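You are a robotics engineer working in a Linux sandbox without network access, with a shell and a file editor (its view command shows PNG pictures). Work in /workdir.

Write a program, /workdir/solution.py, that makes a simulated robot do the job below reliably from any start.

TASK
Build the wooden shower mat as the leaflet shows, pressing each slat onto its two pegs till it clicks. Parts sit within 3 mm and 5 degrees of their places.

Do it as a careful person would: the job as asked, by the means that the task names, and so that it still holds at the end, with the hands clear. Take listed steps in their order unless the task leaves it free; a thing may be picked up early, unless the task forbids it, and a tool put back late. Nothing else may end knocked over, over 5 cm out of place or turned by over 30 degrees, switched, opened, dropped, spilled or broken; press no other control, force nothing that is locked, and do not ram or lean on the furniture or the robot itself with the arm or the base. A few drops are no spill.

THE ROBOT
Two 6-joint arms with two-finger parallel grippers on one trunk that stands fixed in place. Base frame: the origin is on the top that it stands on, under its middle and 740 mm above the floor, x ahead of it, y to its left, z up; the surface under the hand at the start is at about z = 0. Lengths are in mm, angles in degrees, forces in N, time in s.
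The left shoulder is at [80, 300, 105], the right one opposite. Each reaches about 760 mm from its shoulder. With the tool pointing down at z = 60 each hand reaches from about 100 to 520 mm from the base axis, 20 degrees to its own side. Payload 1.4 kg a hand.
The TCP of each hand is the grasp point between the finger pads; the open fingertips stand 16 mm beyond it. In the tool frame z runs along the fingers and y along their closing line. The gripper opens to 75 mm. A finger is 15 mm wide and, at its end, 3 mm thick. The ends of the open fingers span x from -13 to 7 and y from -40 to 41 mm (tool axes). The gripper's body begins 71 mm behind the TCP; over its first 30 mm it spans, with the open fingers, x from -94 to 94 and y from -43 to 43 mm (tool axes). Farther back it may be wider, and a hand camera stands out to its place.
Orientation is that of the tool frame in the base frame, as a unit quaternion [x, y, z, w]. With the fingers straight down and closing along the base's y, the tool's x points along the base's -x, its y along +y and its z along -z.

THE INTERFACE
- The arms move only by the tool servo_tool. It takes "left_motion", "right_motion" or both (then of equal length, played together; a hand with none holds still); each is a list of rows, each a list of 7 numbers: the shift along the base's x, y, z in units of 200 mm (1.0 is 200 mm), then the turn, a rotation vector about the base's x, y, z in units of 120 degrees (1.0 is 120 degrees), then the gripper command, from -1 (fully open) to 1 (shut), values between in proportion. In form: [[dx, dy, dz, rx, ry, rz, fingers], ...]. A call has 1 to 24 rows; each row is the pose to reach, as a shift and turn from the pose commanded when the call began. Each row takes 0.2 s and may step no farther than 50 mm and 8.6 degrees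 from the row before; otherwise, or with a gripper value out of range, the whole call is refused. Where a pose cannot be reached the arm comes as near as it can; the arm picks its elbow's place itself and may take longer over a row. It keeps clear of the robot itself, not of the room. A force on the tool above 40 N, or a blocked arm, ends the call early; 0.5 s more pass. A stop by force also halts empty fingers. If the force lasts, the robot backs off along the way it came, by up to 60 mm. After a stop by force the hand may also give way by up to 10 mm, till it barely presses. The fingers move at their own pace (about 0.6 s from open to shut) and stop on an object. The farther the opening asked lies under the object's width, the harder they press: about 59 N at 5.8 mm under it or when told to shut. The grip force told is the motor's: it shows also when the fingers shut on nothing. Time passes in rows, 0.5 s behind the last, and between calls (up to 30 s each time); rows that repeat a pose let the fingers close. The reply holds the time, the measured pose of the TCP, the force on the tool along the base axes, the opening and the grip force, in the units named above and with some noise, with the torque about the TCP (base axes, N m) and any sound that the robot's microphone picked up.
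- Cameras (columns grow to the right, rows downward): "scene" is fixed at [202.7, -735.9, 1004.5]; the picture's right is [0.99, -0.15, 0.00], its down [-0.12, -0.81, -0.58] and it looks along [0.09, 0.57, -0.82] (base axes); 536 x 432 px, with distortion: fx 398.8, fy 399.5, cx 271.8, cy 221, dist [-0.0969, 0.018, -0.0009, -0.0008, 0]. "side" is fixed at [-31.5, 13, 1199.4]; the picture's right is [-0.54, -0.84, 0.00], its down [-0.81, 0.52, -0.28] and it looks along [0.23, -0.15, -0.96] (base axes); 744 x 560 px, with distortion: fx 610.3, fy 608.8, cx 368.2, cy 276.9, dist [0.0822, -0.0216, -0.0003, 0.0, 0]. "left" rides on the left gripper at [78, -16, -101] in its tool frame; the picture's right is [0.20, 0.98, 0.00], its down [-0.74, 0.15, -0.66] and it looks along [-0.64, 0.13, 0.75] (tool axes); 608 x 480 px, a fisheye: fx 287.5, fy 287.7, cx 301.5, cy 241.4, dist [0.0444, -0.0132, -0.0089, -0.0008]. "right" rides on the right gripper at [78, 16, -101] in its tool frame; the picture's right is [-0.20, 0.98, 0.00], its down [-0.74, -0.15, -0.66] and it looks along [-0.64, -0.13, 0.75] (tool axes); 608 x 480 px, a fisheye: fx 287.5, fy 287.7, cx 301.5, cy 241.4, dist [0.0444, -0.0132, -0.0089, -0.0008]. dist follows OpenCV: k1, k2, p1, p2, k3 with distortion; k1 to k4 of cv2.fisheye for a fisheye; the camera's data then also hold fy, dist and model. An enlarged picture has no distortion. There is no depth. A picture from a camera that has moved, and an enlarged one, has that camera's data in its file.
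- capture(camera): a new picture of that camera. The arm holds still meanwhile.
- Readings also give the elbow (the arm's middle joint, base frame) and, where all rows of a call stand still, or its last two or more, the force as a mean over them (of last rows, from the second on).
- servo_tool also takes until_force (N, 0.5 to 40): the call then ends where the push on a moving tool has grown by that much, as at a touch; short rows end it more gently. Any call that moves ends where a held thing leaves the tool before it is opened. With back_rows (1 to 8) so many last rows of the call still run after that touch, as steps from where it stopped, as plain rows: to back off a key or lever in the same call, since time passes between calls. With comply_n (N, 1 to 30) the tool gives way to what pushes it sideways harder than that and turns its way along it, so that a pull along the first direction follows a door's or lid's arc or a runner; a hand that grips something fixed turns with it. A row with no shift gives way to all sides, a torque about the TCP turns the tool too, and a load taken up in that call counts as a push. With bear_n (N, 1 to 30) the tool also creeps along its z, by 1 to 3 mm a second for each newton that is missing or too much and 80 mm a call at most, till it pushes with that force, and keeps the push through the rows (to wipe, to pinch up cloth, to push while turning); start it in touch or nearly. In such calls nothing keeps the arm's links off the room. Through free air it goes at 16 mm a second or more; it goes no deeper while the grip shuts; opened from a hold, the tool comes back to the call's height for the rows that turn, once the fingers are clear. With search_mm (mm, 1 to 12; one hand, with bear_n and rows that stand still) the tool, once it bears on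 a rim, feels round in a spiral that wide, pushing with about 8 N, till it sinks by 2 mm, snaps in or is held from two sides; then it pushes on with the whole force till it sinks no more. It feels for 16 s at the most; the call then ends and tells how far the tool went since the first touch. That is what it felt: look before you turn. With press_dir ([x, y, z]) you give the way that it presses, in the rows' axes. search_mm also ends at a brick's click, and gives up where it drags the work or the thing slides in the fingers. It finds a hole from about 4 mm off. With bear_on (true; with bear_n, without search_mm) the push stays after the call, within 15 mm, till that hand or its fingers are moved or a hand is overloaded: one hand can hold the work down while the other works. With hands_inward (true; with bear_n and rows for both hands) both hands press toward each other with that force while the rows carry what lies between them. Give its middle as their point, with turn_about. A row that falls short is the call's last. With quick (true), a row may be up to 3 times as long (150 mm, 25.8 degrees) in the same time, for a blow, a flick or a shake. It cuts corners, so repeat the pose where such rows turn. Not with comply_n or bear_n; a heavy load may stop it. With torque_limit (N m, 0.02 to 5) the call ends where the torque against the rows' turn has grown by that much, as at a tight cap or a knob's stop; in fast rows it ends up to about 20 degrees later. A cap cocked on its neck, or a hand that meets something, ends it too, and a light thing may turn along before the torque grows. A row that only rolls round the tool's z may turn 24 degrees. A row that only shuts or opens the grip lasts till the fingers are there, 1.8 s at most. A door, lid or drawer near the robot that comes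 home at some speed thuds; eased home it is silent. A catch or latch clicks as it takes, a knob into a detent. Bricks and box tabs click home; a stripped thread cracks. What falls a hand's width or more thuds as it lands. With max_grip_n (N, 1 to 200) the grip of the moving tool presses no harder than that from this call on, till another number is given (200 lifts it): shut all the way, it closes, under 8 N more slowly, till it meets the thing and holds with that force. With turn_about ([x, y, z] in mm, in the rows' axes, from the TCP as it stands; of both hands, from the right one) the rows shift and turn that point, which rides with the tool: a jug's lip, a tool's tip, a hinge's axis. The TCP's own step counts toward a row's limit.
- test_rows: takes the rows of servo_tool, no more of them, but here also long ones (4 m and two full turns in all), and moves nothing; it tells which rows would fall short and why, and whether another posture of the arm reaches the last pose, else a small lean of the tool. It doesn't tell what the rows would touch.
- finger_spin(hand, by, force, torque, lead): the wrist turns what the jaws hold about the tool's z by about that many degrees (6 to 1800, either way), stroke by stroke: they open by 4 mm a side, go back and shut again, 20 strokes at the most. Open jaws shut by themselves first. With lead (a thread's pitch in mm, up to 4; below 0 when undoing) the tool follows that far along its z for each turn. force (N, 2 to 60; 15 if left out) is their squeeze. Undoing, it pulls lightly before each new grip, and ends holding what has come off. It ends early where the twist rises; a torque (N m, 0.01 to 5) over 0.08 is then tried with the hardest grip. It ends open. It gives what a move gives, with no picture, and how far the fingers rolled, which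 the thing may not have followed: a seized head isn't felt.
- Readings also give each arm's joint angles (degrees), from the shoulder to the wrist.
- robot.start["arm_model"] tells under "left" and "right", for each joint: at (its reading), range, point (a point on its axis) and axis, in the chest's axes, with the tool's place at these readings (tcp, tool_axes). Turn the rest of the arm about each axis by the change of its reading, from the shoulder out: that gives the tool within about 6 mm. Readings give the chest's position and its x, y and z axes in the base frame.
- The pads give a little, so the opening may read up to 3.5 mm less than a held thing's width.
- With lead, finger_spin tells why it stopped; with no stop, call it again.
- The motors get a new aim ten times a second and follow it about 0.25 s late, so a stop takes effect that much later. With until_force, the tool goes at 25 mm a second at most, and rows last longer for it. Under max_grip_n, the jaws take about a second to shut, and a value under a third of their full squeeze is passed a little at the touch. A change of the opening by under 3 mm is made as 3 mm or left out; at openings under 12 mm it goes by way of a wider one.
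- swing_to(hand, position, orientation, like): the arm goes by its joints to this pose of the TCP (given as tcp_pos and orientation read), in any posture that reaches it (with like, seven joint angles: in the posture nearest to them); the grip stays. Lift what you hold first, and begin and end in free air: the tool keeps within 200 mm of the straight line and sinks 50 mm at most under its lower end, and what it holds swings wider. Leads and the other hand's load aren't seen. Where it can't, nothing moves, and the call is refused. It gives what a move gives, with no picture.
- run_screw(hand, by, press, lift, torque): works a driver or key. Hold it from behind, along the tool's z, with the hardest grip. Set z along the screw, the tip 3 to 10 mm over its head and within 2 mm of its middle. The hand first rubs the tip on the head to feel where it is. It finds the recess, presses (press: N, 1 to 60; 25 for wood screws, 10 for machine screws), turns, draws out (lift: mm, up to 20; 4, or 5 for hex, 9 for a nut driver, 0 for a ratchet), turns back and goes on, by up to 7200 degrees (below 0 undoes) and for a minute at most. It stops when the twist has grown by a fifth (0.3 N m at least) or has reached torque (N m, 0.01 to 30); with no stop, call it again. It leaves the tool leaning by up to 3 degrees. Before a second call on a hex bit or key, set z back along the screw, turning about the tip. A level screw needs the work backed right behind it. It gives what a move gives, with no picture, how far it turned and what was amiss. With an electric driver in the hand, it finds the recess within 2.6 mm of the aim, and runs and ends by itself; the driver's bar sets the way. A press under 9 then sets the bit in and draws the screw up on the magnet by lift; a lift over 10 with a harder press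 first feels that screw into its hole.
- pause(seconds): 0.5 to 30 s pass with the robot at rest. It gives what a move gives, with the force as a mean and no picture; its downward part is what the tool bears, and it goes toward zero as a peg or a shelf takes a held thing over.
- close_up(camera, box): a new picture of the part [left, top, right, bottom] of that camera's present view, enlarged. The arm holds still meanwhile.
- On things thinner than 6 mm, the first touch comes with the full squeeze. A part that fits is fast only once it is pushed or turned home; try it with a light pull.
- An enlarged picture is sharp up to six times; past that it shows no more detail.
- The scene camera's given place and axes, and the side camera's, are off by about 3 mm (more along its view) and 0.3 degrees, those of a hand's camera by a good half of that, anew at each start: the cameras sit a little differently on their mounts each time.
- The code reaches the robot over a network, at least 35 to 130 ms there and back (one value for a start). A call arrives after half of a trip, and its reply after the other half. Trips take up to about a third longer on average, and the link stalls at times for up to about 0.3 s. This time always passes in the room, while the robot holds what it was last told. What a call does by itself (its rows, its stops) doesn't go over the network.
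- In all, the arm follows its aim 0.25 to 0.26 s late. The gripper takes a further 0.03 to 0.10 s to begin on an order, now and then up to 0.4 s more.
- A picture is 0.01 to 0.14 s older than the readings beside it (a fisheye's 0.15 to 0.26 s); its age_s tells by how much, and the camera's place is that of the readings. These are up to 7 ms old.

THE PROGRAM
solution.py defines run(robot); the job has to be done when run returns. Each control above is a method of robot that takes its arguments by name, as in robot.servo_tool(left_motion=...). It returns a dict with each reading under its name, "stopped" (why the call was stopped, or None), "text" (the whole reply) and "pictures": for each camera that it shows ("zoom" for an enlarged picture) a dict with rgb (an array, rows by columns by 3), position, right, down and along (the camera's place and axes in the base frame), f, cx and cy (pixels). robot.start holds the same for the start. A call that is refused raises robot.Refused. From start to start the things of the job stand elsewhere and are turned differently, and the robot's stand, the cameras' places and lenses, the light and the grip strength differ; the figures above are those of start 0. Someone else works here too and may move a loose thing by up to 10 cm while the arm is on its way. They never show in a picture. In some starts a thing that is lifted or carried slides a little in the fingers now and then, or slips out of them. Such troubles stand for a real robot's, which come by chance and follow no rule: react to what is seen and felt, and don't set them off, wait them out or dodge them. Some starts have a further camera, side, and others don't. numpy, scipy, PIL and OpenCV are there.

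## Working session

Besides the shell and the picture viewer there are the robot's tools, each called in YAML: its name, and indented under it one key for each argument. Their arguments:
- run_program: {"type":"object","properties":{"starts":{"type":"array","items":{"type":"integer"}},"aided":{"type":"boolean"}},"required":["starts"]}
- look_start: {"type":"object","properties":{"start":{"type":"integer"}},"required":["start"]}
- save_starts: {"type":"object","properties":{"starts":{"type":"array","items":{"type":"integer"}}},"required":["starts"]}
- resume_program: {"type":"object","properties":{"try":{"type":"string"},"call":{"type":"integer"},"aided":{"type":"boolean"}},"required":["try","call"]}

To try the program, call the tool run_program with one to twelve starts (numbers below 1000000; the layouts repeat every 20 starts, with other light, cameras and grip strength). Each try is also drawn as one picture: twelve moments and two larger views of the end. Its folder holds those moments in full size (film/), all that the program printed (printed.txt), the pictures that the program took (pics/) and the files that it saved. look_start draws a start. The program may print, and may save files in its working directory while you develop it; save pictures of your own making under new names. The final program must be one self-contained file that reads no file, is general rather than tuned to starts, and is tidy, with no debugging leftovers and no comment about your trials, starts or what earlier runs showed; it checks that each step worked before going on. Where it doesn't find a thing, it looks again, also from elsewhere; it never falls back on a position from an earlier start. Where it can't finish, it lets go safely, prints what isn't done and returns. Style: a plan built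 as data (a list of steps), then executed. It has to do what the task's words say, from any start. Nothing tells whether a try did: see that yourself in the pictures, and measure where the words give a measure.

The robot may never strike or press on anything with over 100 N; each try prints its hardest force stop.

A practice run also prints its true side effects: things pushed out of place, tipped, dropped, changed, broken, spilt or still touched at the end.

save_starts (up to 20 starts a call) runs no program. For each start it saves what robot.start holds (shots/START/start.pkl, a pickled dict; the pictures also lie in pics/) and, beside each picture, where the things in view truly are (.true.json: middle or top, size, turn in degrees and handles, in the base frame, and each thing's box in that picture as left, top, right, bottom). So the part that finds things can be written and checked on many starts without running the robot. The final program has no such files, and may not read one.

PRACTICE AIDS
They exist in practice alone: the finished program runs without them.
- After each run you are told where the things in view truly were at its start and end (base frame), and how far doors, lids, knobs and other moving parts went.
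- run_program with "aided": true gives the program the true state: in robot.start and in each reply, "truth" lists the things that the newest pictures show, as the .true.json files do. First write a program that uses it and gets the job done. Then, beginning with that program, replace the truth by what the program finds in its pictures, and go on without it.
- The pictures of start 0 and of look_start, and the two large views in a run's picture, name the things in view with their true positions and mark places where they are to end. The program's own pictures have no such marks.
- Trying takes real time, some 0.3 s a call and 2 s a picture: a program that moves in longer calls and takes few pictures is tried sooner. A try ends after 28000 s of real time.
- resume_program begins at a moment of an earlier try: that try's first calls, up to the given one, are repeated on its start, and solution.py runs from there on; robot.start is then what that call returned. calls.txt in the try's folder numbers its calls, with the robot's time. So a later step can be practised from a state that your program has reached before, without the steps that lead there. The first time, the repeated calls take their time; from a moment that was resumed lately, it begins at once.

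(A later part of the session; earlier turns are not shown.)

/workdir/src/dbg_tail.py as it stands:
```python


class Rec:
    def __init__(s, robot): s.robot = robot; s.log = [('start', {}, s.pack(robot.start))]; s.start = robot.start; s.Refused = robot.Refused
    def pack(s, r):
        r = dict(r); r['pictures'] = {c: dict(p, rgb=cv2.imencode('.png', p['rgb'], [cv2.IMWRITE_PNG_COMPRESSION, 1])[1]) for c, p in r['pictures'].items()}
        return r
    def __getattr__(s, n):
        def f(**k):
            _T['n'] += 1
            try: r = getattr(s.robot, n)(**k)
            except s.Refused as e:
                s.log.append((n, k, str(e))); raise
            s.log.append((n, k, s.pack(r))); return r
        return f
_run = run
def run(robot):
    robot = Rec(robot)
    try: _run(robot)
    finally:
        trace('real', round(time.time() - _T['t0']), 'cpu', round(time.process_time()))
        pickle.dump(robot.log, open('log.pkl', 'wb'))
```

```bash
cd /workdir && awk '($1>=53 && $1<=56) || ($1>=611 && $1<=620)' runs/012_start9/trace.txt | grep -v loose | cut -c1-420; echo; awk '$1>=299 && $1<=345' runs/012_start9/trace.txt | grep -vE "loose|held" | cut -c1-250 | sed 's/spread.*//'
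```

```text
  53   look left c53 273 0.75 [-2.2  3.2 -1.9 -0.6 -0.6  0.3] spread [0.5 0.2 0.3 0.1 0.3 0.1] 
  53 grasp left (0, 15) 58 1.0 [505.1 371.6  21.4] middle [-1.6]
  54   send left 4 cmd-q [-0.2 -2.4  1.1 -1.4 -1.1 -1. ] F [0.1, 0.3, 0.3] gap 58.2  ["left hand out of reach, approached as far as the arm can: row 1 (row 1: the arm can't take that pose from this posture; short by 0.0 mm and 3.0 degrees)"]
  54 SETBACK the arm fell short
  55   send left 4 cmd-q [0. 0. 0. 0. 0. 0.] F [-0.4, 0.0, -0.2] gap 58.2  
  56   send left 4 cmd-q [-0.1 -0.9  4.7 -3.1 -0.1  0.1] F [-12.2, -2.4, -5.8] gap 58.2  
  56     step [ 0.  -0.  -3.   2.9  0.   0. ] short [-0.  -0.   5.6 -3.9  0.   0. ] miss [ 5.   0.4 21.2  0.2 -1.3 -0.1] sag [-0.  -0.3  0.6 -0.7 -0.1  0. ] play [0.4 1.5 0.6 0.7 0.9 0.7]
 611   send right 5 cmd-q [ 0.3 -1.  -2.1  1.5 -0.6  0.2] F [0.7, 0.9, -4.9] gap 46.2  
 611     step [ 0.  -1.  -6.3  7.4  0.   0. ] short [ 0.   0.5 -0.5  0.4 -0.  -0. ] miss [ 0.1 -1.5  0.2  0.7  0.1 -0.2] sag [ 0.2  0.2 -0.6  0.4 -0.5  0.2] play [0.7 1.3 1.2 1.  0.7 0.7]
 612   look right c612 606 0.87 [ 0.8  1.1 -1.6 -0.  -0.4 -0.2] spread [0.2 0.1 0.2 0.  0.1 0.1] 
 612 inspect 89 0.92 [-2.  -0.1  0.4 -0.1 -0.  -0.1]
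 612 DONE Step(colour='brown', quarter=2, across=126)
 613   send right 24 cmd-q [ 0.5  2.5 -3.6  2.7  0.6 -1.5] F [-5.0, -11.5, -3.7] gap 46.2  
 614   send right 24 cmd-q [  2.7   6.8 -10.3   5.3   1.8  -6.8] F [-0.2, -17.8, -4.2] gap 46.2  ['right hand out of reach, approached as far as the arm can: row 23 (row 23: the arm would meet the other arm; short by 12.0 mm and 4.0 degrees)']
 614 SETBACK the arm fell short
 615   send right 4 cmd-q [ 0.  -0.   0.  -0.   0.   0.1] F [0.2, -17.1, -3.8] gap 46.2  
 616   send right 4 cmd-q [ 0.2 -1.8  0.  -0.1 -0.6  0.5] F [0.7, -1.7, -2.0] gap 46.2  
 616     step [ 0.  -0.7  0.   0.   0.   0. ] short [-0.  -0.6  0.  -0.  -0.   0. ] miss [ 0.   0.5 -2.5  0.2 -0.1  0.3] sag [ 0.2 -0.  -0.6  0.4 -0.5  0.2] play [0.7 1.5 1.2 1.  0.7 0.7]
 617   look right c617 586 0.78 [  5.1  -8.3 -10.   -1.3  -0.5   0.1] spread [0.3 0.2 0.3 0.1 0.2 0.1] 
 618   send right 24 cmd-q [-30.3 -25.9  31.   -3.6 -14.   64.9] F [0.2, -9.8, -3.0] gap 46.2  ['right hand out of reach, approached as far as the arm can: row 1 (row 1: the arm would meet the other arm; short by 7.0 mm and 1.0 degrees)']
 618 SETBACK the arm fell short
 619   send right 4 cmd-q [-0.  -0.1  0.3 -0.2 -0.  -0. ] F [0.1, -7.5, -2.2] gap 46.2  
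 620   send right 4 cmd-q [ 0.2 -0.  -4.4  3.6 -0.5  0.2] F [1.4, -6.3, 1.1] gap 46.2  ['right hand out of reach, approached as far as the arm can: row 1 (row 1: the arm would meet the other arm; short by 7.0 mm and 1.0 degrees)']
 620 SETBACK the arm fell short

 299   send right 7 cmd-q [ 0.2 -1.9 -1.3  2.  -0.7 -0.2] F [1.1, 0.3, -6.6] gap 39.6  
 299     step [ 0.  -1.4 -3.8  5.8  0.   0. ] short [-0.  -0.4  0.7  0.2 -0.  -0. ] miss [ 3.5 -2.6  0.6 -0.2 -0.4 -0.2] sag [ 0.2 -0.3 -0.3  0.7 -0.5  0. ] play [0.7 1.4 1.3 1.2 0.9 0.8]
 300   send right 24 cmd-q [ 0.7  1.3 -2.2  1.5  0.6  1.4] F [-6.2, -7.7, -4.8] gap 39.2  
 301   send right 1 cmd-q [ 0.7  1.4 -2.2  1.5  0.3  0.8] F [-5.6, -6.7, -3.6] gap 39.2  
 302   look right c302 1362 0.92 [ 3.7 -0.4 -0.4 -0.  -0.4 -0.1] 
 303   send right 9 cmd-q [ 0.3  1.4 -0.2 -0.4 -0.3 -0. ] F [-0.7, -0.2, 2.3] gap 39.2  
 303     step [ 0.   1.   3.3 -4.9  0.   0. ] short [ 0.   0.3 -1.1  0.1  0.  -0. ] miss [-4.3 -3.  -2.6 -0.5  0.6 -0.1] sag [ 0.2 -0.2 -0.6  0.7 -0.5  0. ] play [0.7 1.5 1.  1.1 0.9 0.8]
 304   send right 5 cmd-q [ 0.2 -1.2 -0.5 -0.3  0.2  0. ] F [6.9, 5.8, 0.4] gap 39.2  
 304     step [ 0.  -0.6  0.  -1.1  0.2  0. ] short [-0.   0.5  0.   0.2 -0.2 -0. ] miss [ 1.2  0.5  2.3  0.8 -1.4 -0.1] sag [ 0.2 -0.  -0.6  0.7 -0.5  0. ] play [0.7 1.4 1.  1.1 0.8 0.8]
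 305   send right 4 cmd-q [ 0.3  1.2 -0.5  0.5 -1.2 -0.7] F [-2.9, -1.9, 0.9] gap 39.2  
 305     step [ 0.   0.6  0.   0.  -0.2 -0.3] short [ 0.  -0.2  0.  -0.   0.2  0.1] miss [-0.   0.5 -1.4  0.5 -0.5  0.3] sag [ 0.2 -0.1 -0.6  0.7 -0.5  0.1] play [0.7 1.3 1.  1.1 0.8 0.8]
 306   look right c306 1121 0.92 [-0.4 -0.6  0.3 -0.3 -0.1 -0. ] 
 306 steer 24 [ 0.   0.1 -3.5  0.4  1.   0.2]
 307   send right 5 cmd-q [ 0.4  1.3 -0.8  0.8 -0.5  0.9] F [-2.1, -1.9, 0.5] gap 39.2  
 307     step [0.  1.  0.  0.  0.  0.3] short [ 0.   0.1 -0.   0.  -0.   0. ] miss [-0.2 -1.4  0.4 -0.3  1.8 -0.2] sag [ 0.2 -0.1 -0.6  0.7 -0.5  0.1] play [0.7 1.4 1.  1.1 0.8 0.8]
 308   send right 3 cmd-q [ 0.2 -0.1 -0.5 -0.7 -1.5 -0.7] F [-0.5, 1.3, -0.5] gap 39.2  
 308     step [ 0.   0.   0.  -0.3 -0.3 -0.2] short [-0.  -0.   0.  -0.3 -0.2  0.1] miss [ 0.2 -0.9  0.8 -0.2  1.7  0.1] sag [ 0.2 -0.1 -0.6  0.6 -0.5  0.1] play [0.7 1.4 1.  1.2 0.8 0.8]
 309   send right 3 cmd-q [ 0.2 -0.1 -0.5  0.5 -0.6  0.9] F [3.4, 3.0, 0.5] gap 39.2  
 309     step [0.  0.  0.  0.  0.  0.3] short [-0. -0.  0. -0. -0.  0.] miss [-0.1 -0.7  0.8 -0.3  1.6 -0.1] sag [ 0.2 -0.1 -0.6  0.6 -0.5  0.1] play [0.7 1.4 1.  1.2 0.8 0.8]
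 310   look right c310 1023 0.91 [-0.6  0.3 -0.7  0.   0.1  0.2] 
 310 steer 14 [-1.3 -0.4  0.6 -0.2  1.7  0.1]
 311   send right 3 cmd-q [ 0.2 -0.1 -0.6  0.5  0.3  0.9] F [2.0, 2.3, -0.8] gap 39.2  
 311     step [0.  0.  0.  0.  0.2 0.4] short [-0. -0.  0. -0. -0. -0.] miss [-0.5 -0.7  0.3 -0.4  1.6 -0.2] sag [ 0.2 -0.1 -0.6  0.6 -0.5  0.1] play [0.7 1.4 1.  1.2 0.8 0.8]
 312   look right c312 1018 0.9 [0.1 0.4 0.1 0.2 0.1 0. ] 
 312 steer 14 [-1.  -0.4  0.7 -0.1  1.8 -0.2]
 313   send right 6 cmd-q [ 0.3  0.   0.9 -2.  -0.4 -0.8] F [6.3, 4.7, 6.9] gap 39.2  
 314   send right 3 cmd-q [ 0.3  1.4  1.2 -2.4  0.3 -0.7] F [5.8, 4.8, 10.6] gap 39.2  
 315   look right c315 954 0.89 [-0.3 -0.4  0.8 -0.1  0.  -0.2] 
 315 on pegs [ 3.1  1.8 10.4 -0.1  0.1  0.1] 
 316   send right 3 cmd-q [ 0.3  2.4  2.  -3.3  1.1 -0.6] F [4.4, 2.9, 14.4] gap 39.2  
 317   look right c317 948 0.89 [-0.6 -0.1  1.4  0.  -0.  -0.1] 
 317 on pegs [ 3.1  1.7 10.6 -0.1 -0.1  0.1] 
 318   send right 3 cmd-q [ 0.3  0.6  0.9 -2.1  1.   0.5] F [6.2, 4.0, 8.3] gap 39.2  
 319   send right 7 cmd-q [ 0.3 -0.1 -2.1  1.3  0.4  0.9] F [-3.8, -2.7, -4.5] gap 39.2  
 319     step [ 0.   0.  -3.3  3.4  0.5  0.3] short [ 0.   0.  -0.5 -0.4  0.1  0. ] miss [-3.  -3.  -1.5 -0.4 -0.2 -0.1] sag [ 0.2 -0.1 -0.6  0.4 -0.5  0.1] play [0.7 1.4 1.1 1.1 0.8 0.8]
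 320   send right 4 cmd-q [ 0.3  1.1 -1.9  0.6 -0.4  0.1] F [-7.4, -6.7, -2.3] gap 39.2  
 320     step [ 0.   0.4 -0.9  0.   0.   0. ] short [ 0.  -0.2 -0.2  0.   0.   0. ] miss [-0.3 -0.7 -2.1 -0.1 -0.3 -0.1] sag [ 0.2 -0.1 -0.6  0.4 -0.5  0.1] play [0.7 1.3 1.2 1.1 0.8 0.8]
 321   send right 4 cmd-q [ 0.4 -1.7 -0.5  0.4 -0.5  0.1] F [4.1, 3.2, -3.5] gap 39.2  
 321     step [ 0.  -0.4  0.   0.   0.   0. ] short [ 0.  -0.2  0.  -0.   0.   0. ] miss [ 0.3 -1.2 -0.9 -0.  -0.4 -0.2] sag [ 0.2 -0.2 -0.6  0.4 -0.5  0.1] play [0.7 1.4 1.2 1.1 0.8 0.8]
 322   send right 3 cmd-q [ 0.2 -0.2 -0.7  0.6 -1.6  0. ] F [0.2, 0.2, -1.0] gap 39.2  
 322     step [ 0.   0.   0.   0.  -0.4  0. ] short [-0.  -0.  -0.   0.  -0.2 -0. ] miss [-0.3 -0.6 -1.5  0.1 -0.3 -0.2] sag [ 0.2 -0.2 -0.6  0.4 -0.5  0.1] play [0.7 1.4 1.2 1.1 0.9 0.8]
 323   look right c323 1113 0.91 [ 0.6 -0.7  0.  -0.2 -0.2 -0.1] 
 323 steer 24 [ 0.1 -1.5 -2.4 -0.1  1.  -0.6]
 324   send right 5 cmd-q [ 0.2 -0.2 -0.4 -0.3 -1.6 -1. ] F [3.6, 3.6, 0.8] gap 39.2  
 324     step [ 0.  -0.   1.7 -2.3 -0.5 -0.5] short [-0.   0.  -1.   0.3 -0.2 -0.2] miss [-2.6 -2.7 -3.9  0.1  1.3 -0.3] sag [ 0.2 -0.2 -0.6  0.6 -0.5  0. ] play [0.7 1.4 0.9 1.  0.9 0.9]
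 325   send right 5 cmd-q [ 0.2 -1.6 -0.4 -0.6 -0.7 -0. ] F [5.5, 4.8, 0.1] gap 39.2  
 325     step [ 0.  -0.8  0.  -0.7  0.   0. ] short [-0.   0.   0.  -0.2 -0.  -0. ] miss [ 0.2 -0.6  0.4  0.9  0.1 -0.2] sag [ 0.2 -0.2 -0.6  0.5 -0.5  0. ] play [0.7 1.4 0.9 1.  0.9 0.9]
 326   look right c326 1044 0.9 [-0.8 -0.  -0.7 -0.1  0.3  0.1] 
 326 steer 14 [-0.4 -1.1 -0.9  0.8 -0.2 -0. ]
 327   send right 5 cmd-q [ 0.2  1.7 -0.7 -0.3 -1.5 -0. ] F [-3.6, -4.2, 3.1] gap 39.2  
 328   send right 3 cmd-q [ 0.3  2.6  0.1 -1.1 -0.6  0.1] F [-4.0, -4.1, 7.7] gap 39.2  
 329   look right c329 1013 0.91 [ 0.4  0.1  1.9  0.1 -0.2 -0. ] 
 329 on pegs [-1.6 -0.7  8.9 -1.  -0.3  0. ] 
 330   send right 3 cmd-q [ 0.3  3.6  0.8 -2.  -0.  -0. ] F [-1.6, -0.5, 13.5] gap 39.2  
 331   look right c331 1000 0.9 [ 0.   0.5  2.4  0.2 -0.2 -0. ] 
 331 on pegs [-1.6 -0.8  9.1 -1.  -0.4  0. ] 
 332   send right 3 cmd-q [ 0.4  0.7  0.8 -1.   0.4  0.4] F [3.1, 3.0, 6.1] gap 39.2  
 333   send right 7 cmd-q [ 0.3 -0.2 -1.9  1.2 -1.6  0. ] F [-2.9, -3.7, -4.3] gap 39.2  
 333     step [ 0.   0.  -3.5  4.6 -0.4  0. ] short [ 0.   0.  -0.5 -0.3 -0.1  0. ] miss [-2.3 -2.9 -1.6 -0.   2.   0. ] sag [ 0.2 -0.2 -0.6  0.4 -0.5  0. ] play [0.7 1.4 1.  0.9 1.  0.9]
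 334   send right 4 cmd-q [ 0.7 -1.7 -0.5 -0.5  0.3  0.6] F [6.0, 3.0, -0.7] gap 39.2  
 334     step [ 0.7 -0.5  0.  -0.8  1.3  0.7] short [-0.2 -0.1  0.   0.1 -0.1 -0.3] miss [-0.   1.1 -0.1 -0.3  0.  -0.1] sag [ 0.2 -0.2 -0.6  0.4 -0.5 -0.1] play [0.6 1.4 1.  0.9 0.9 0.8]
 335   send right 3 cmd-q [ 0.3 -0.3 -0.7  0.4  0.4 -0.7] F [0.7, 1.2, -0.8] gap 39.2  
 335     step [ 0.   0.   0.   0.   0.2 -0.3] short [ 0.  -0.  -0.  -0.   0.   0.2] miss [ 0.7 -0.6 -0.8 -0.5  0.1  0.1] sag [ 0.2 -0.2 -0.6  0.4 -0.5 -0. ] play [0.6 1.4 1.  0.9 0.9 0.8]
 336   send right 3 cmd-q [ 0.2 -0.3 -0.6  0.4 -1.5 -0.1] F [0.4, 0.2, -1.2] gap 39.2  
 336     step [ 0.   0.   0.   0.  -0.3  0. ] short [ 0. -0. -0.  0.  0. -0.] miss [ 0.2 -0.1 -0.8 -0.3  0.3  0. ] sag [ 0.2 -0.2 -0.6  0.4 -0.5 -0. ] play [0.6 1.4 1.  0.9 0.9 0.8]
 337   look right c337 1161 0.92 [ 0.4  0.1  0.3  0.  -0.2 -0. ] 
 337 steer 24 [ 0.6  0.1 -0.4 -0.2  0.  -0. ]
 338   send right 5 cmd-q [ 0.3  1.4 -0.6  0.4 -0.6  0.7] F [-2.5, -1.3, 0.9] gap 39.2  
 338     step [0.  1.6 0.  0.  0.  0.2] short [ 0.   0.2 -0.   0.  -0.   0. ] miss [ 0.1 -0.9  2.1 -1.1  1.  -0.3] sag [ 0.2 -0.2 -0.6  0.4 -0.5 -0. ] play [0.6 1.5 1.  0.9 0.9 0.8]
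 339   send right 3 cmd-q [ 0.1 -0.1 -0.6  0.4 -1.6  0. ] F [0.9, 0.4, -1.1] gap 39.2  
 339     step [ 0.   0.   0.   0.  -0.2  0. ] short [-0.   0.  -0.  -0.  -0.1  0. ] miss [-0.3 -0.6  2.6 -1.   1.  -0.1] sag [ 0.2 -0.2 -0.6  0.4 -0.5 -0. ] play [0.6 1.5 1.  0.9 1.  0.8]
 340   send right 4 cmd-q [ 0.1  1.4 -0.6 -0.4 -0.6 -0.1] F [-2.1, -1.7, 2.1] gap 39.2  
 340     step [ 0.   0.4  0.  -0.3  0.   0. ] short [-0.   0.1 -0.   0.1 -0.  -0. ] miss [ 0.6  0.2  0.8 -1.   0.9 -0.1] sag [ 0.2 -0.1 -0.6  0.4 -0.5 -0. ] play [0.6 1.5 1.  0.9 1.  0.8]
 341   look right c341 1043 0.91 [-0.2  0.2  0.9  0.1  0.1 -0. ] 
 341 steer 14 [ 0.1  0.1  1.7 -1.   1.2 -0.2]
 342   send right 5 cmd-q [ 0.2 -1.   0.5 -1.5 -0.5 -0.6] F [6.0, 6.3, 3.7] gap 39.2  
 343   send right 3 cmd-q [ 0.2  0.3  1.  -1.7  0.1 -0.5] F [5.3, 6.0, 7.6] gap 39.2  
 344   look right c344 958 0.89 [-0.6  0.5 -0.3  0.   0.1  0.1] 
 344 on pegs [ 2.8  2.1 10.  -0.1  0.   0.7] 
 345   send right 3 cmd-q [ 0.2  1.5  1.5 -2.1  0.8 -0.4] F [5.0, 5.5, 11.0] gap 39.2  
```

```bash
cd /workdir && grep "send right" runs/012_start9/trace.txt | head -24 | cut -c1-110; grep "send left" runs/012_start9/trace.txt | head -8 | cut -c1-110;  awk '($1>=50 && $1<=54)' runs/012_start9/trace.txt | grep send| cut -c1-120; python - <<'E'
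import pickle
L=pickle.load(open('/workdir/runs/012_start9/log.pkl','rb'))
s=L[0][2]; print({k:v for k,v in s.items() if 'tcp' in k or 'force' in k or 'angles' in k or 'orient' in k or 'torque' in k})
for i in (51,52,54): print(L[i][2].get('left_joint angles'),L[i][2].get('left_tcp_pos'))
E
cp runs/012_start0/solution.py /tmp/s012.py; python replay.py 012_start0 595 642; ls v/r | tr '\n' ' '
```

```text
   2   send right 23 cmd-q [-0.5 -1.1  0.7 -0.8 -0.4 -0.7] F [2.8, -6.8, 3.2] gap 75.0  
  14   send right 24 cmd-q [ 0.3  1.5 -1.5 -0.8  0.8  0.7] F [-9.3, -1.8, -3.2] gap 75.0  
  15   send right 8 cmd-q [ 0.3  1.  -1.  -1.1  0.9  0.8] F [-7.1, -6.8, -4.4] gap 75.0  
  17   send right 24 cmd-q [-0.5 -1.4  1.   0.9 -0.8 -0.6] F [6.6, -4.5, 3.0] gap 75.0  
  18   send right 8 cmd-q [-0.4 -1.2  0.7  0.9 -0.8 -0.6] F [3.2, -6.3, 2.7] gap 75.0  
 139   send right 23 cmd-q [ 0.8  0.8  0.5 -0.5 -1.3  0.7] F [0.4, -1.0, 4.0] gap 75.0  
 141   send right 4 cmd-q [ 0.7  0.9  0.3 -0.2 -1.3  0.7] F [0.3, -0.1, 2.8] gap 58.0  
 142   send right 9 cmd-q [ 1.   1.   0.1 -0.1  0.3  0.9] F [-0.3, -1.4, 3.9] gap 58.0  
 143   send right 4 cmd-q [ 0.4 -1.  -0.2  0.3 -1.4 -0.6] F [6.9, 1.2, 0.5] gap 58.0  
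 144   send right 4 cmd-q [ 1.1  1.2 -0.4  0.5 -0.4  1.1] F [-0.9, -1.7, 3.1] gap 58.0  
 146   send right 8 cmd-q [ 1.   0.9  0.2 -0.2  0.3  1. ] F [-0.6, -2.9, 4.0] gap 58.0  
 147   send right 3 cmd-q [ 0.5 -1.2 -0.3  0.4 -1.3  0.4] F [5.9, 0.3, -0.1] gap 58.0  
 148   send right 3 cmd-q [ 0.3 -0.2 -0.4  0.4 -1.6  0.1] F [4.5, 0.0, 1.5] gap 58.0  
 150   send right 4 cmd-q [ 0.3 -0.1 -0.5  0.5 -1.4  0.1] F [0.3, 0.2, 0.4] gap 39.2  
 151   send right 7 cmd-q [ 0.3 -1.4 -2.1  2.1  0.4  0.2] F [1.2, 1.6, -4.9] gap 39.2  
 152   send right 14 cmd-q [ 0.2  1.7 -2.6  1.7 -1.2  0.6] F [-6.6, -7.7, -3.7] gap 39.2  
 154   send right 10 cmd-q [ 0.2  1.4 -0.4 -0.1 -1.6  0.5] F [-1.6, -3.3, 2.1] gap 39.2  
 155   send right 3 cmd-q [ 0.2 -0.2 -0.4 -0.3 -0.5 -1. ] F [3.9, 4.4, 1.8] gap 39.2  
 156   send right 3 cmd-q [ 0.2  0.  -0.6  0.6 -0.6 -1.1] F [1.4, -0.2, 0.2] gap 39.2  
 157   send right 3 cmd-q [ 0.3 -1.4 -0.6  0.7 -0.5 -0.3] F [5.6, 5.7, 0.1] gap 39.2  
 159   send right 5 cmd-q [ 0.2  1.5 -0.7 -0.1 -0.6 -0.8] F [-1.8, -1.3, 2.0] gap 39.2  
 160   send right 3 cmd-q [ 0.2  0.  -0.6  0.5 -0.5  0.7] F [-0.2, 0.1, 0.1] gap 39.2  
 161   send right 3 cmd-q [ 0.3 -0.1 -0.4  0.5 -0.5  0.5] F [0.7, -0.4, 0.7] gap 39.2  
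 163   send right 6 cmd-q [ 0.2  0.2  0.6 -1.8 -0.5 -0.1] F [6.4, 5.8, 5.8] gap 39.2  
   1   send left 23 cmd-q [-0.2 -1.5  1.1  0.5  0.9 -0.7] F [3.7, 6.9, 2.7] gap 75.0  
   9   send left 24 cmd-q [ 0.1  1.3 -1.6 -0.9  1.1  0.7] F [-9.1, 2.3, -4.4] gap 75.0  
  10   send left 8 cmd-q [ 0.2  1.1 -1.3 -1.   1.   0.7] F [-7.9, 6.7, -4.1] gap 75.0  
  12   send left 24 cmd-q [-0.3 -1.5  0.8  1.  -0.8 -0.8] F [6.8, 5.9, 2.4] gap 75.0  
  13   send left 8 cmd-q [-0.4 -1.2  0.8  1.  -0.6 -0.7] F [3.0, 7.2, 3.1] gap 75.0  
  19   send left 17 cmd-q [ 0.1  1.6 -1.7 -0.7 -0.8 -0.7] F [-11.8, -5.9, -3.1] gap 75.0  
  21   send left 4 cmd-q [-0.   1.5 -1.5 -0.8 -0.9 -0.6] F [-10.4, -4.9, -2.4] gap 58.0  
  22   send left 11 cmd-q [-0.4  1.5 -1.4 -0.1 -1.1 -0.9] F [-11.5, -8.3, -1.7] gap 58.0  
  50   send left 6 cmd-q [ 0.1  1.2 -0.4  0.6  0.1 -0.6] F [-14.4, 9.7, -5.2] gap 46.2  
  52   send left 14 cmd-q [-0.2 -2.2  0.8 -1.2 -1.1 -1.1] F [16.7, 1.7, 4.1] gap 46.2  
  54   send left 4 cmd-q [-0.2 -2.4  1.1 -1.4 -1.1 -1. ] F [0.1, 0.3, 0.3] gap 58.2  ["left hand out of reach, approache
{'left_tcp_pos': [398.9, 292.2, 116.3], 'left_orientation': [-0.004, 1.0, -0.01, 0.0], 'left_ft_force': [-1.2, 0.8, -0.9], 'left_ft_torque': [-0.05, -0.01, 0.0], 'left_grasp_force': 0.1, 'left_joint angles': [0.6, 24.8, 0.0, 76.2, 78.9, 88.8, 1.0], 'right_tcp_pos': [399.1, -292.7, 123.4], 'right_orientation': [0.004, 1.0, 0.008, -0.003], 'right_ft_force': [0.2, 0.2, 0.0], 'right_ft_torque': [0.03, -0.02, -0.02], 'right_grasp_force': 0.0, 'right_joint angles': [0.6, 25.4, 0.0, 73.8, 81.1, 89.1, 1.0]}
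None None
[-9.0, 41.1, 0.0, 59.1, 68.0, 86.4, -13.9] [506.9, 371.0, 75.3]
[-9.1, 41.2, 0.0, 58.9, 68.1, 86.4, -14.1] [507.1, 371.3, 75.0]
orange slat, far right: stopped in row 11 (right hand): the held thing left the tool; the commanded pose is now the measured one
orange slat, far right: stopped in row 9 (right hand): the held thing left the tool; the commanded pose is now the measured one
end
595.png 595h.png 600.png 600h.png 602.png 602h.png 605.png 605h.png 607.png 607h.png 613.png 613h.png 618.png 618h.png 620.png 620h.png 623.png 623h.png 628.png 628h.png 633.png 633h.png 637.png 637h.png 640.png 640h.png 642.png 642h.png 
```

```bash
cd /workdir && python - <<'E'
import cv2,numpy as np
ims=[cv2.imread(f'v/r/{n}.png')[:700,150:1066] for n in ('595h','602h','605h','613h')]
cv2.imwrite('v/a.png',np.vstack([np.hstack(ims[:2]),np.hstack(ims[2:])]))
E
```

```text
(no output)
```

View /workdir/v/a.png

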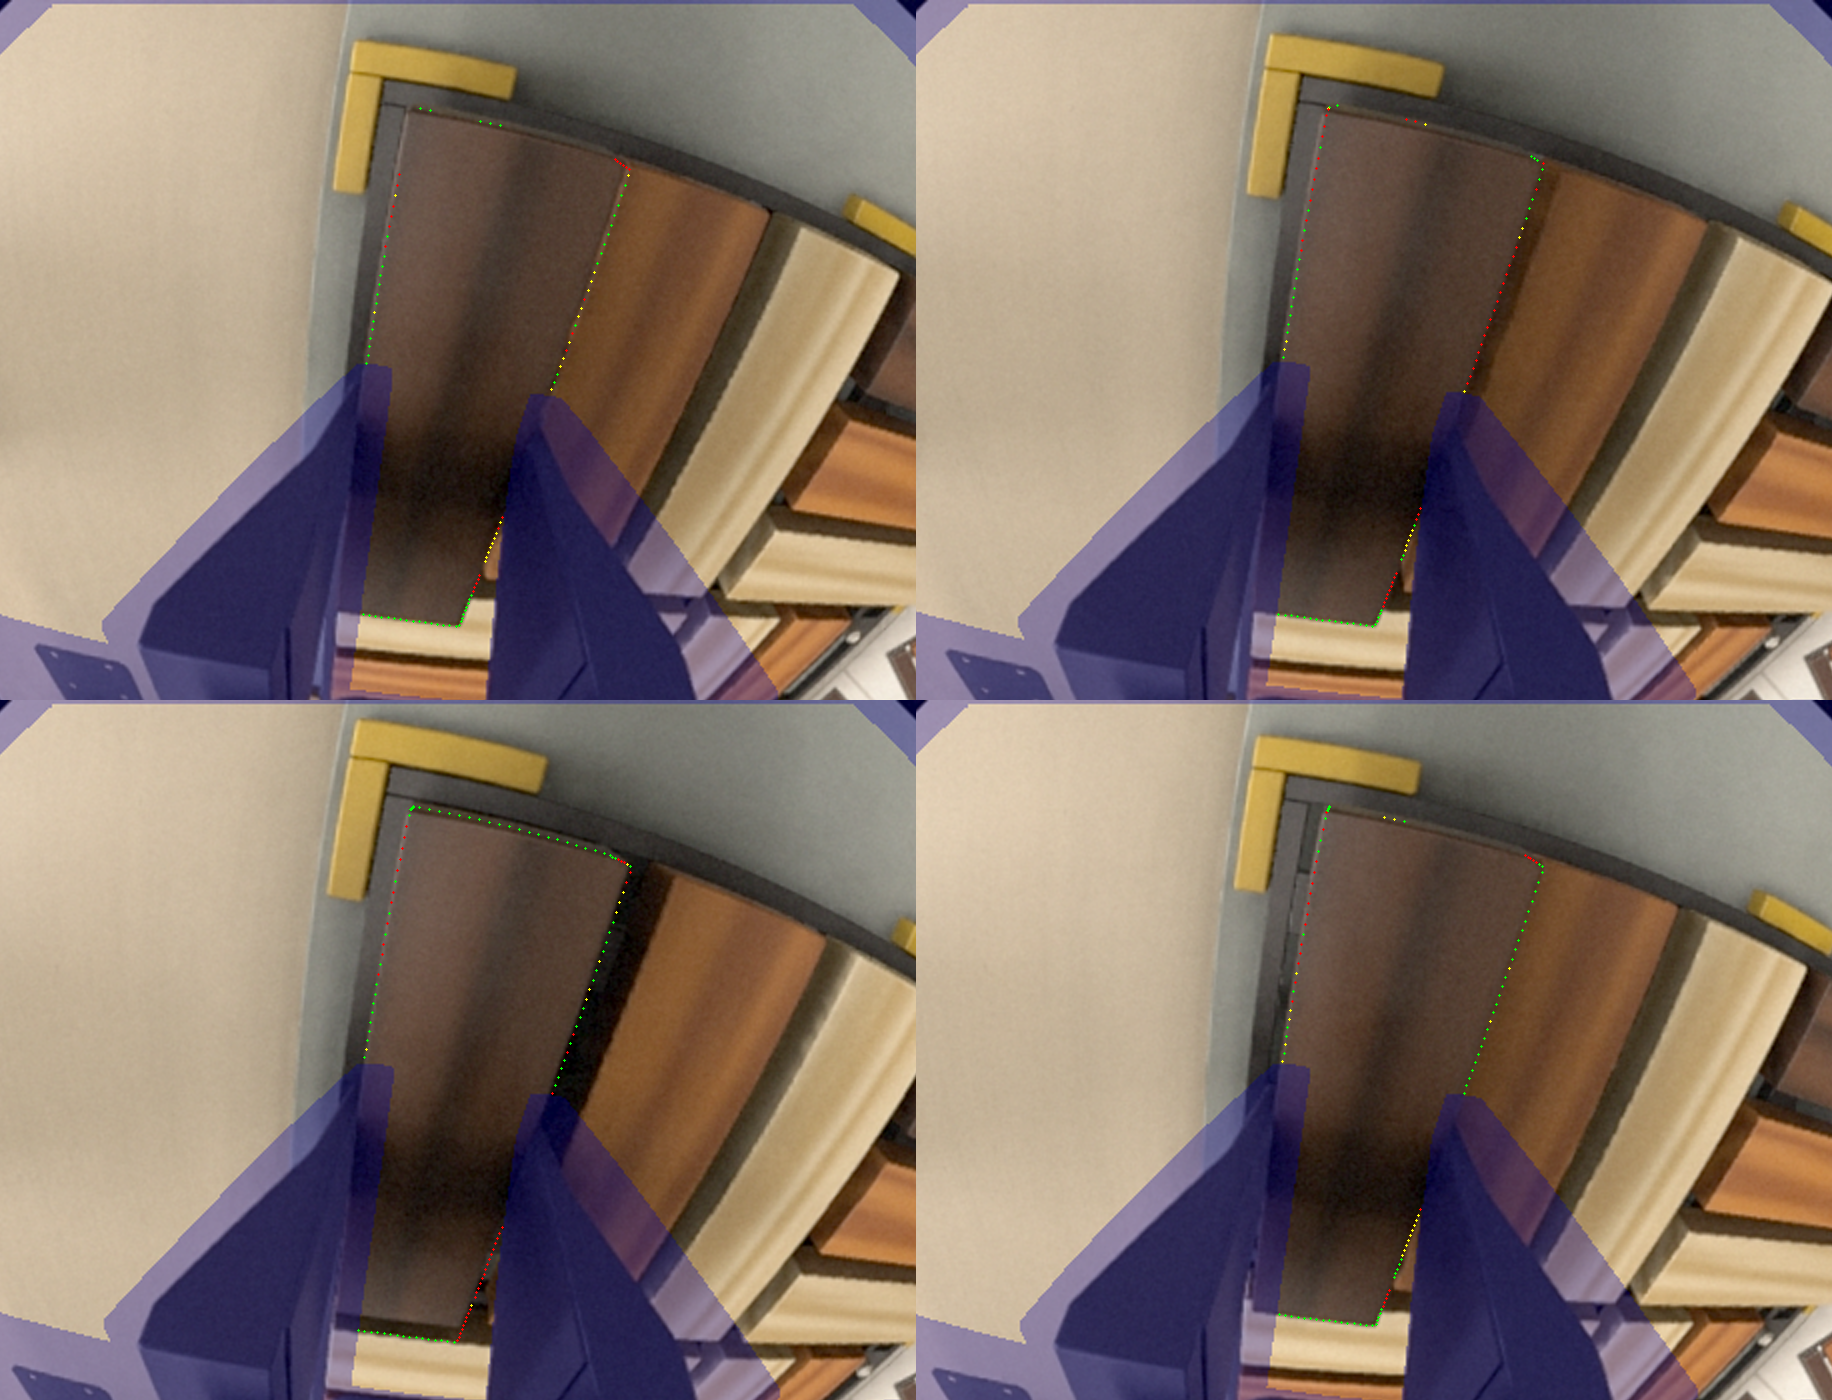

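```bash
cd /workdir && wc -l src/*.py && cat build.sh && cat src/a_geom.py
```

```text
  133 src/a_geom.py
  432 src/b_vision.py
  199 src/c_arm.py
  102 src/d_bench.py
   14 src/dbg_head.py
   22 src/dbg_tail.py
   98 src/e_plan.py
   21 src/exp4.py
   12 src/exp5.py
    9 src/exp_common.py
  421 src/f_work.py
 1463 total
#!/bin/bash
# build.sh        -> dev build with tracing;  build.sh final -> tidy build
cd /workdir
if [ "$1" = final ]; then cat src/[a-z]_*.py | grep -v '#DBG' > solution.py
else cat src/a_geom.py src/dbg_head.py src/[b-z]_*.py src/dbg_tail.py > solution.py; fi
python -m py_compile solution.py && wc -l solution.py
import collections
import functools
import itertools

import cv2
import numpy as np
from scipy.optimize import linear_sum_assignment
from scipy.spatial import ConvexHull
from scipy.spatial.transform import Rotation


# ---------------------------------------------------------------- poses (4 x 4, mm)

def pose(position=(0, 0, 0), rotation=None):
    result = np.eye(4)
    result[:3, 3] = position
    if rotation is not None:
        result[:3, :3] = rotation
    return result


def turn(vector):
    """The rotation matrix of a rotation vector in degrees."""
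    return cv2.Rodrigues(np.radians(np.asarray(vector, float)))[0]


def turn_vector(rotation):
    return np.degrees(Rotation.from_matrix(rotation).as_rotvec())


def flat_pose(x, y, z, yaw=0.0):
    return pose((x, y, z), turn((0, 0, yaw)))


def inverse(frame):
    return pose(-frame[:3, :3].T @ frame[:3, 3], frame[:3, :3].T)


def apply(frame, points):
    return np.asarray(points) @ frame[:3, :3].T + frame[:3, 3]


def difference(start, end):
    """Shift and turn (base axes) that lead from one pose to another."""
    return np.r_[end[:3, 3] - start[:3, 3], turn_vector(end[:3, :3] @ start[:3, :3].T)]


def displaced(frame, step):
    return pose(frame[:3, 3] + step[:3], turn(step[3:]) @ frame[:3, :3])


def raised(frame, height):
    return pose((0, 0, height)) @ frame


def pointing_down(yaw=0.0, pitch=0.0):
    """The tool's orientation with the fingers down, leaning their tips by pitch toward the heading yaw."""
    return turn((0, 0, yaw)) @ turn((0, -pitch, 0)) @ np.diag([-1.0, 1.0, -1.0])


def yaw_of(frame):
    return np.degrees(np.arctan2(frame[1, 0], frame[0, 0]))


def tilt_of(frame):
    return np.degrees(np.arccos(np.clip(frame[2, 2], -1, 1)))


def norm(vector):
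    return float(np.linalg.norm(vector))


# ---------------------------------------------------------------- kinematics

class Chain:
    """The six joints of one arm, from the model that the robot tells."""

    def __init__(self, start, hand):
        model = start["arm_model"][hand]
        chest = pose(start["chest position"], np.array(start["chest axes"]).T)
        self.used = [j for j, (low, high) in enumerate(model["range"]) if high > low]
        self.rest = np.array(model["at"])[self.used]
        self.limits = np.array(model["range"])[self.used]
        self.points = apply(chest, np.array(model["point"])[self.used])
        axes = np.array(model["axis"])[self.used] @ chest[:3, :3].T
        self.axes = axes / np.linalg.norm(axes, axis=1, keepdims=True)
        tool_axes = Rotation.from_matrix(np.array(model["tool_axes"]).T).as_matrix()
        self.tool = chest @ pose(model["tcp"], tool_axes)

    def joints(self, angles):
        """The tool's pose, and a point and the axis of each joint."""
        frame, points, axes = np.eye(4), [], []
        for point, axis, change in zip(self.points, self.axes, angles - self.rest):
            points.append(apply(frame, point))
            axes.append(frame[:3, :3] @ axis)
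            rotation = turn(axis * change)
            frame = frame @ pose(point - rotation @ point, rotation)
        return frame @ self.tool, np.array(points), np.array(axes)

    def forward(self, angles):
        return self.joints(angles)[0]

    def jacobian(self, angles):
        """The tool's pose, and its shift (mm) and turn (degrees) per degree of each joint."""
        frame, points, axes = self.joints(angles)
        return frame, np.vstack([np.radians(np.cross(axes, frame[:3, 3] - points)).T, axes.T])

    def facing(self, target):
        """Angles to start a search from: the arm at rest, swung toward the target and rolled like it."""
        angles = self.rest.copy()
        (x0, y0, _), (x1, y1, _) = (frame[:3, 3] - self.points[0] for frame in (self.tool, target))
        angles[0] += np.degrees(np.arctan2(y1, x1) - np.arctan2(y0, x0)) * self.axes[0, 2]
        frame, _, axes = self.joints(angles)
        angles[5] += difference(frame, target)[3:] @ axes[5]
        return np.clip(angles, *self.limits.T)

    def solve(self, target, seed, error=0.0, margin=0.0):
        """Readings at which the tool is at the target, given the joints' error, and by how much they miss it."""
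        angles, weight = seed, np.array([1, 1, 1, 3, 3, 3])
        low, high = self.limits[:, 0] + margin, self.limits[:, 1] - margin
        for _ in range(30):
            frame, jacobian = self.jacobian(angles + error)
            miss = difference(frame, target) * weight
            if norm(miss) < 0.01:
                break
            jacobian = jacobian * weight[:, None]
            slope = jacobian.T @ miss
            jacobian[:, ((angles <= low) & (slope < 0)) | ((angles >= high) & (slope > 0))] = 0
            step = np.linalg.solve(jacobian.T @ jacobian + 0.02 * np.eye(6), jacobian.T @ miss)
            before, angles = angles, np.clip(angles + step * 25 / max(np.abs(step).max(), 25), low, high)
            if norm(angles - before) < 0.005:
                break
        return angles, norm(miss)
```

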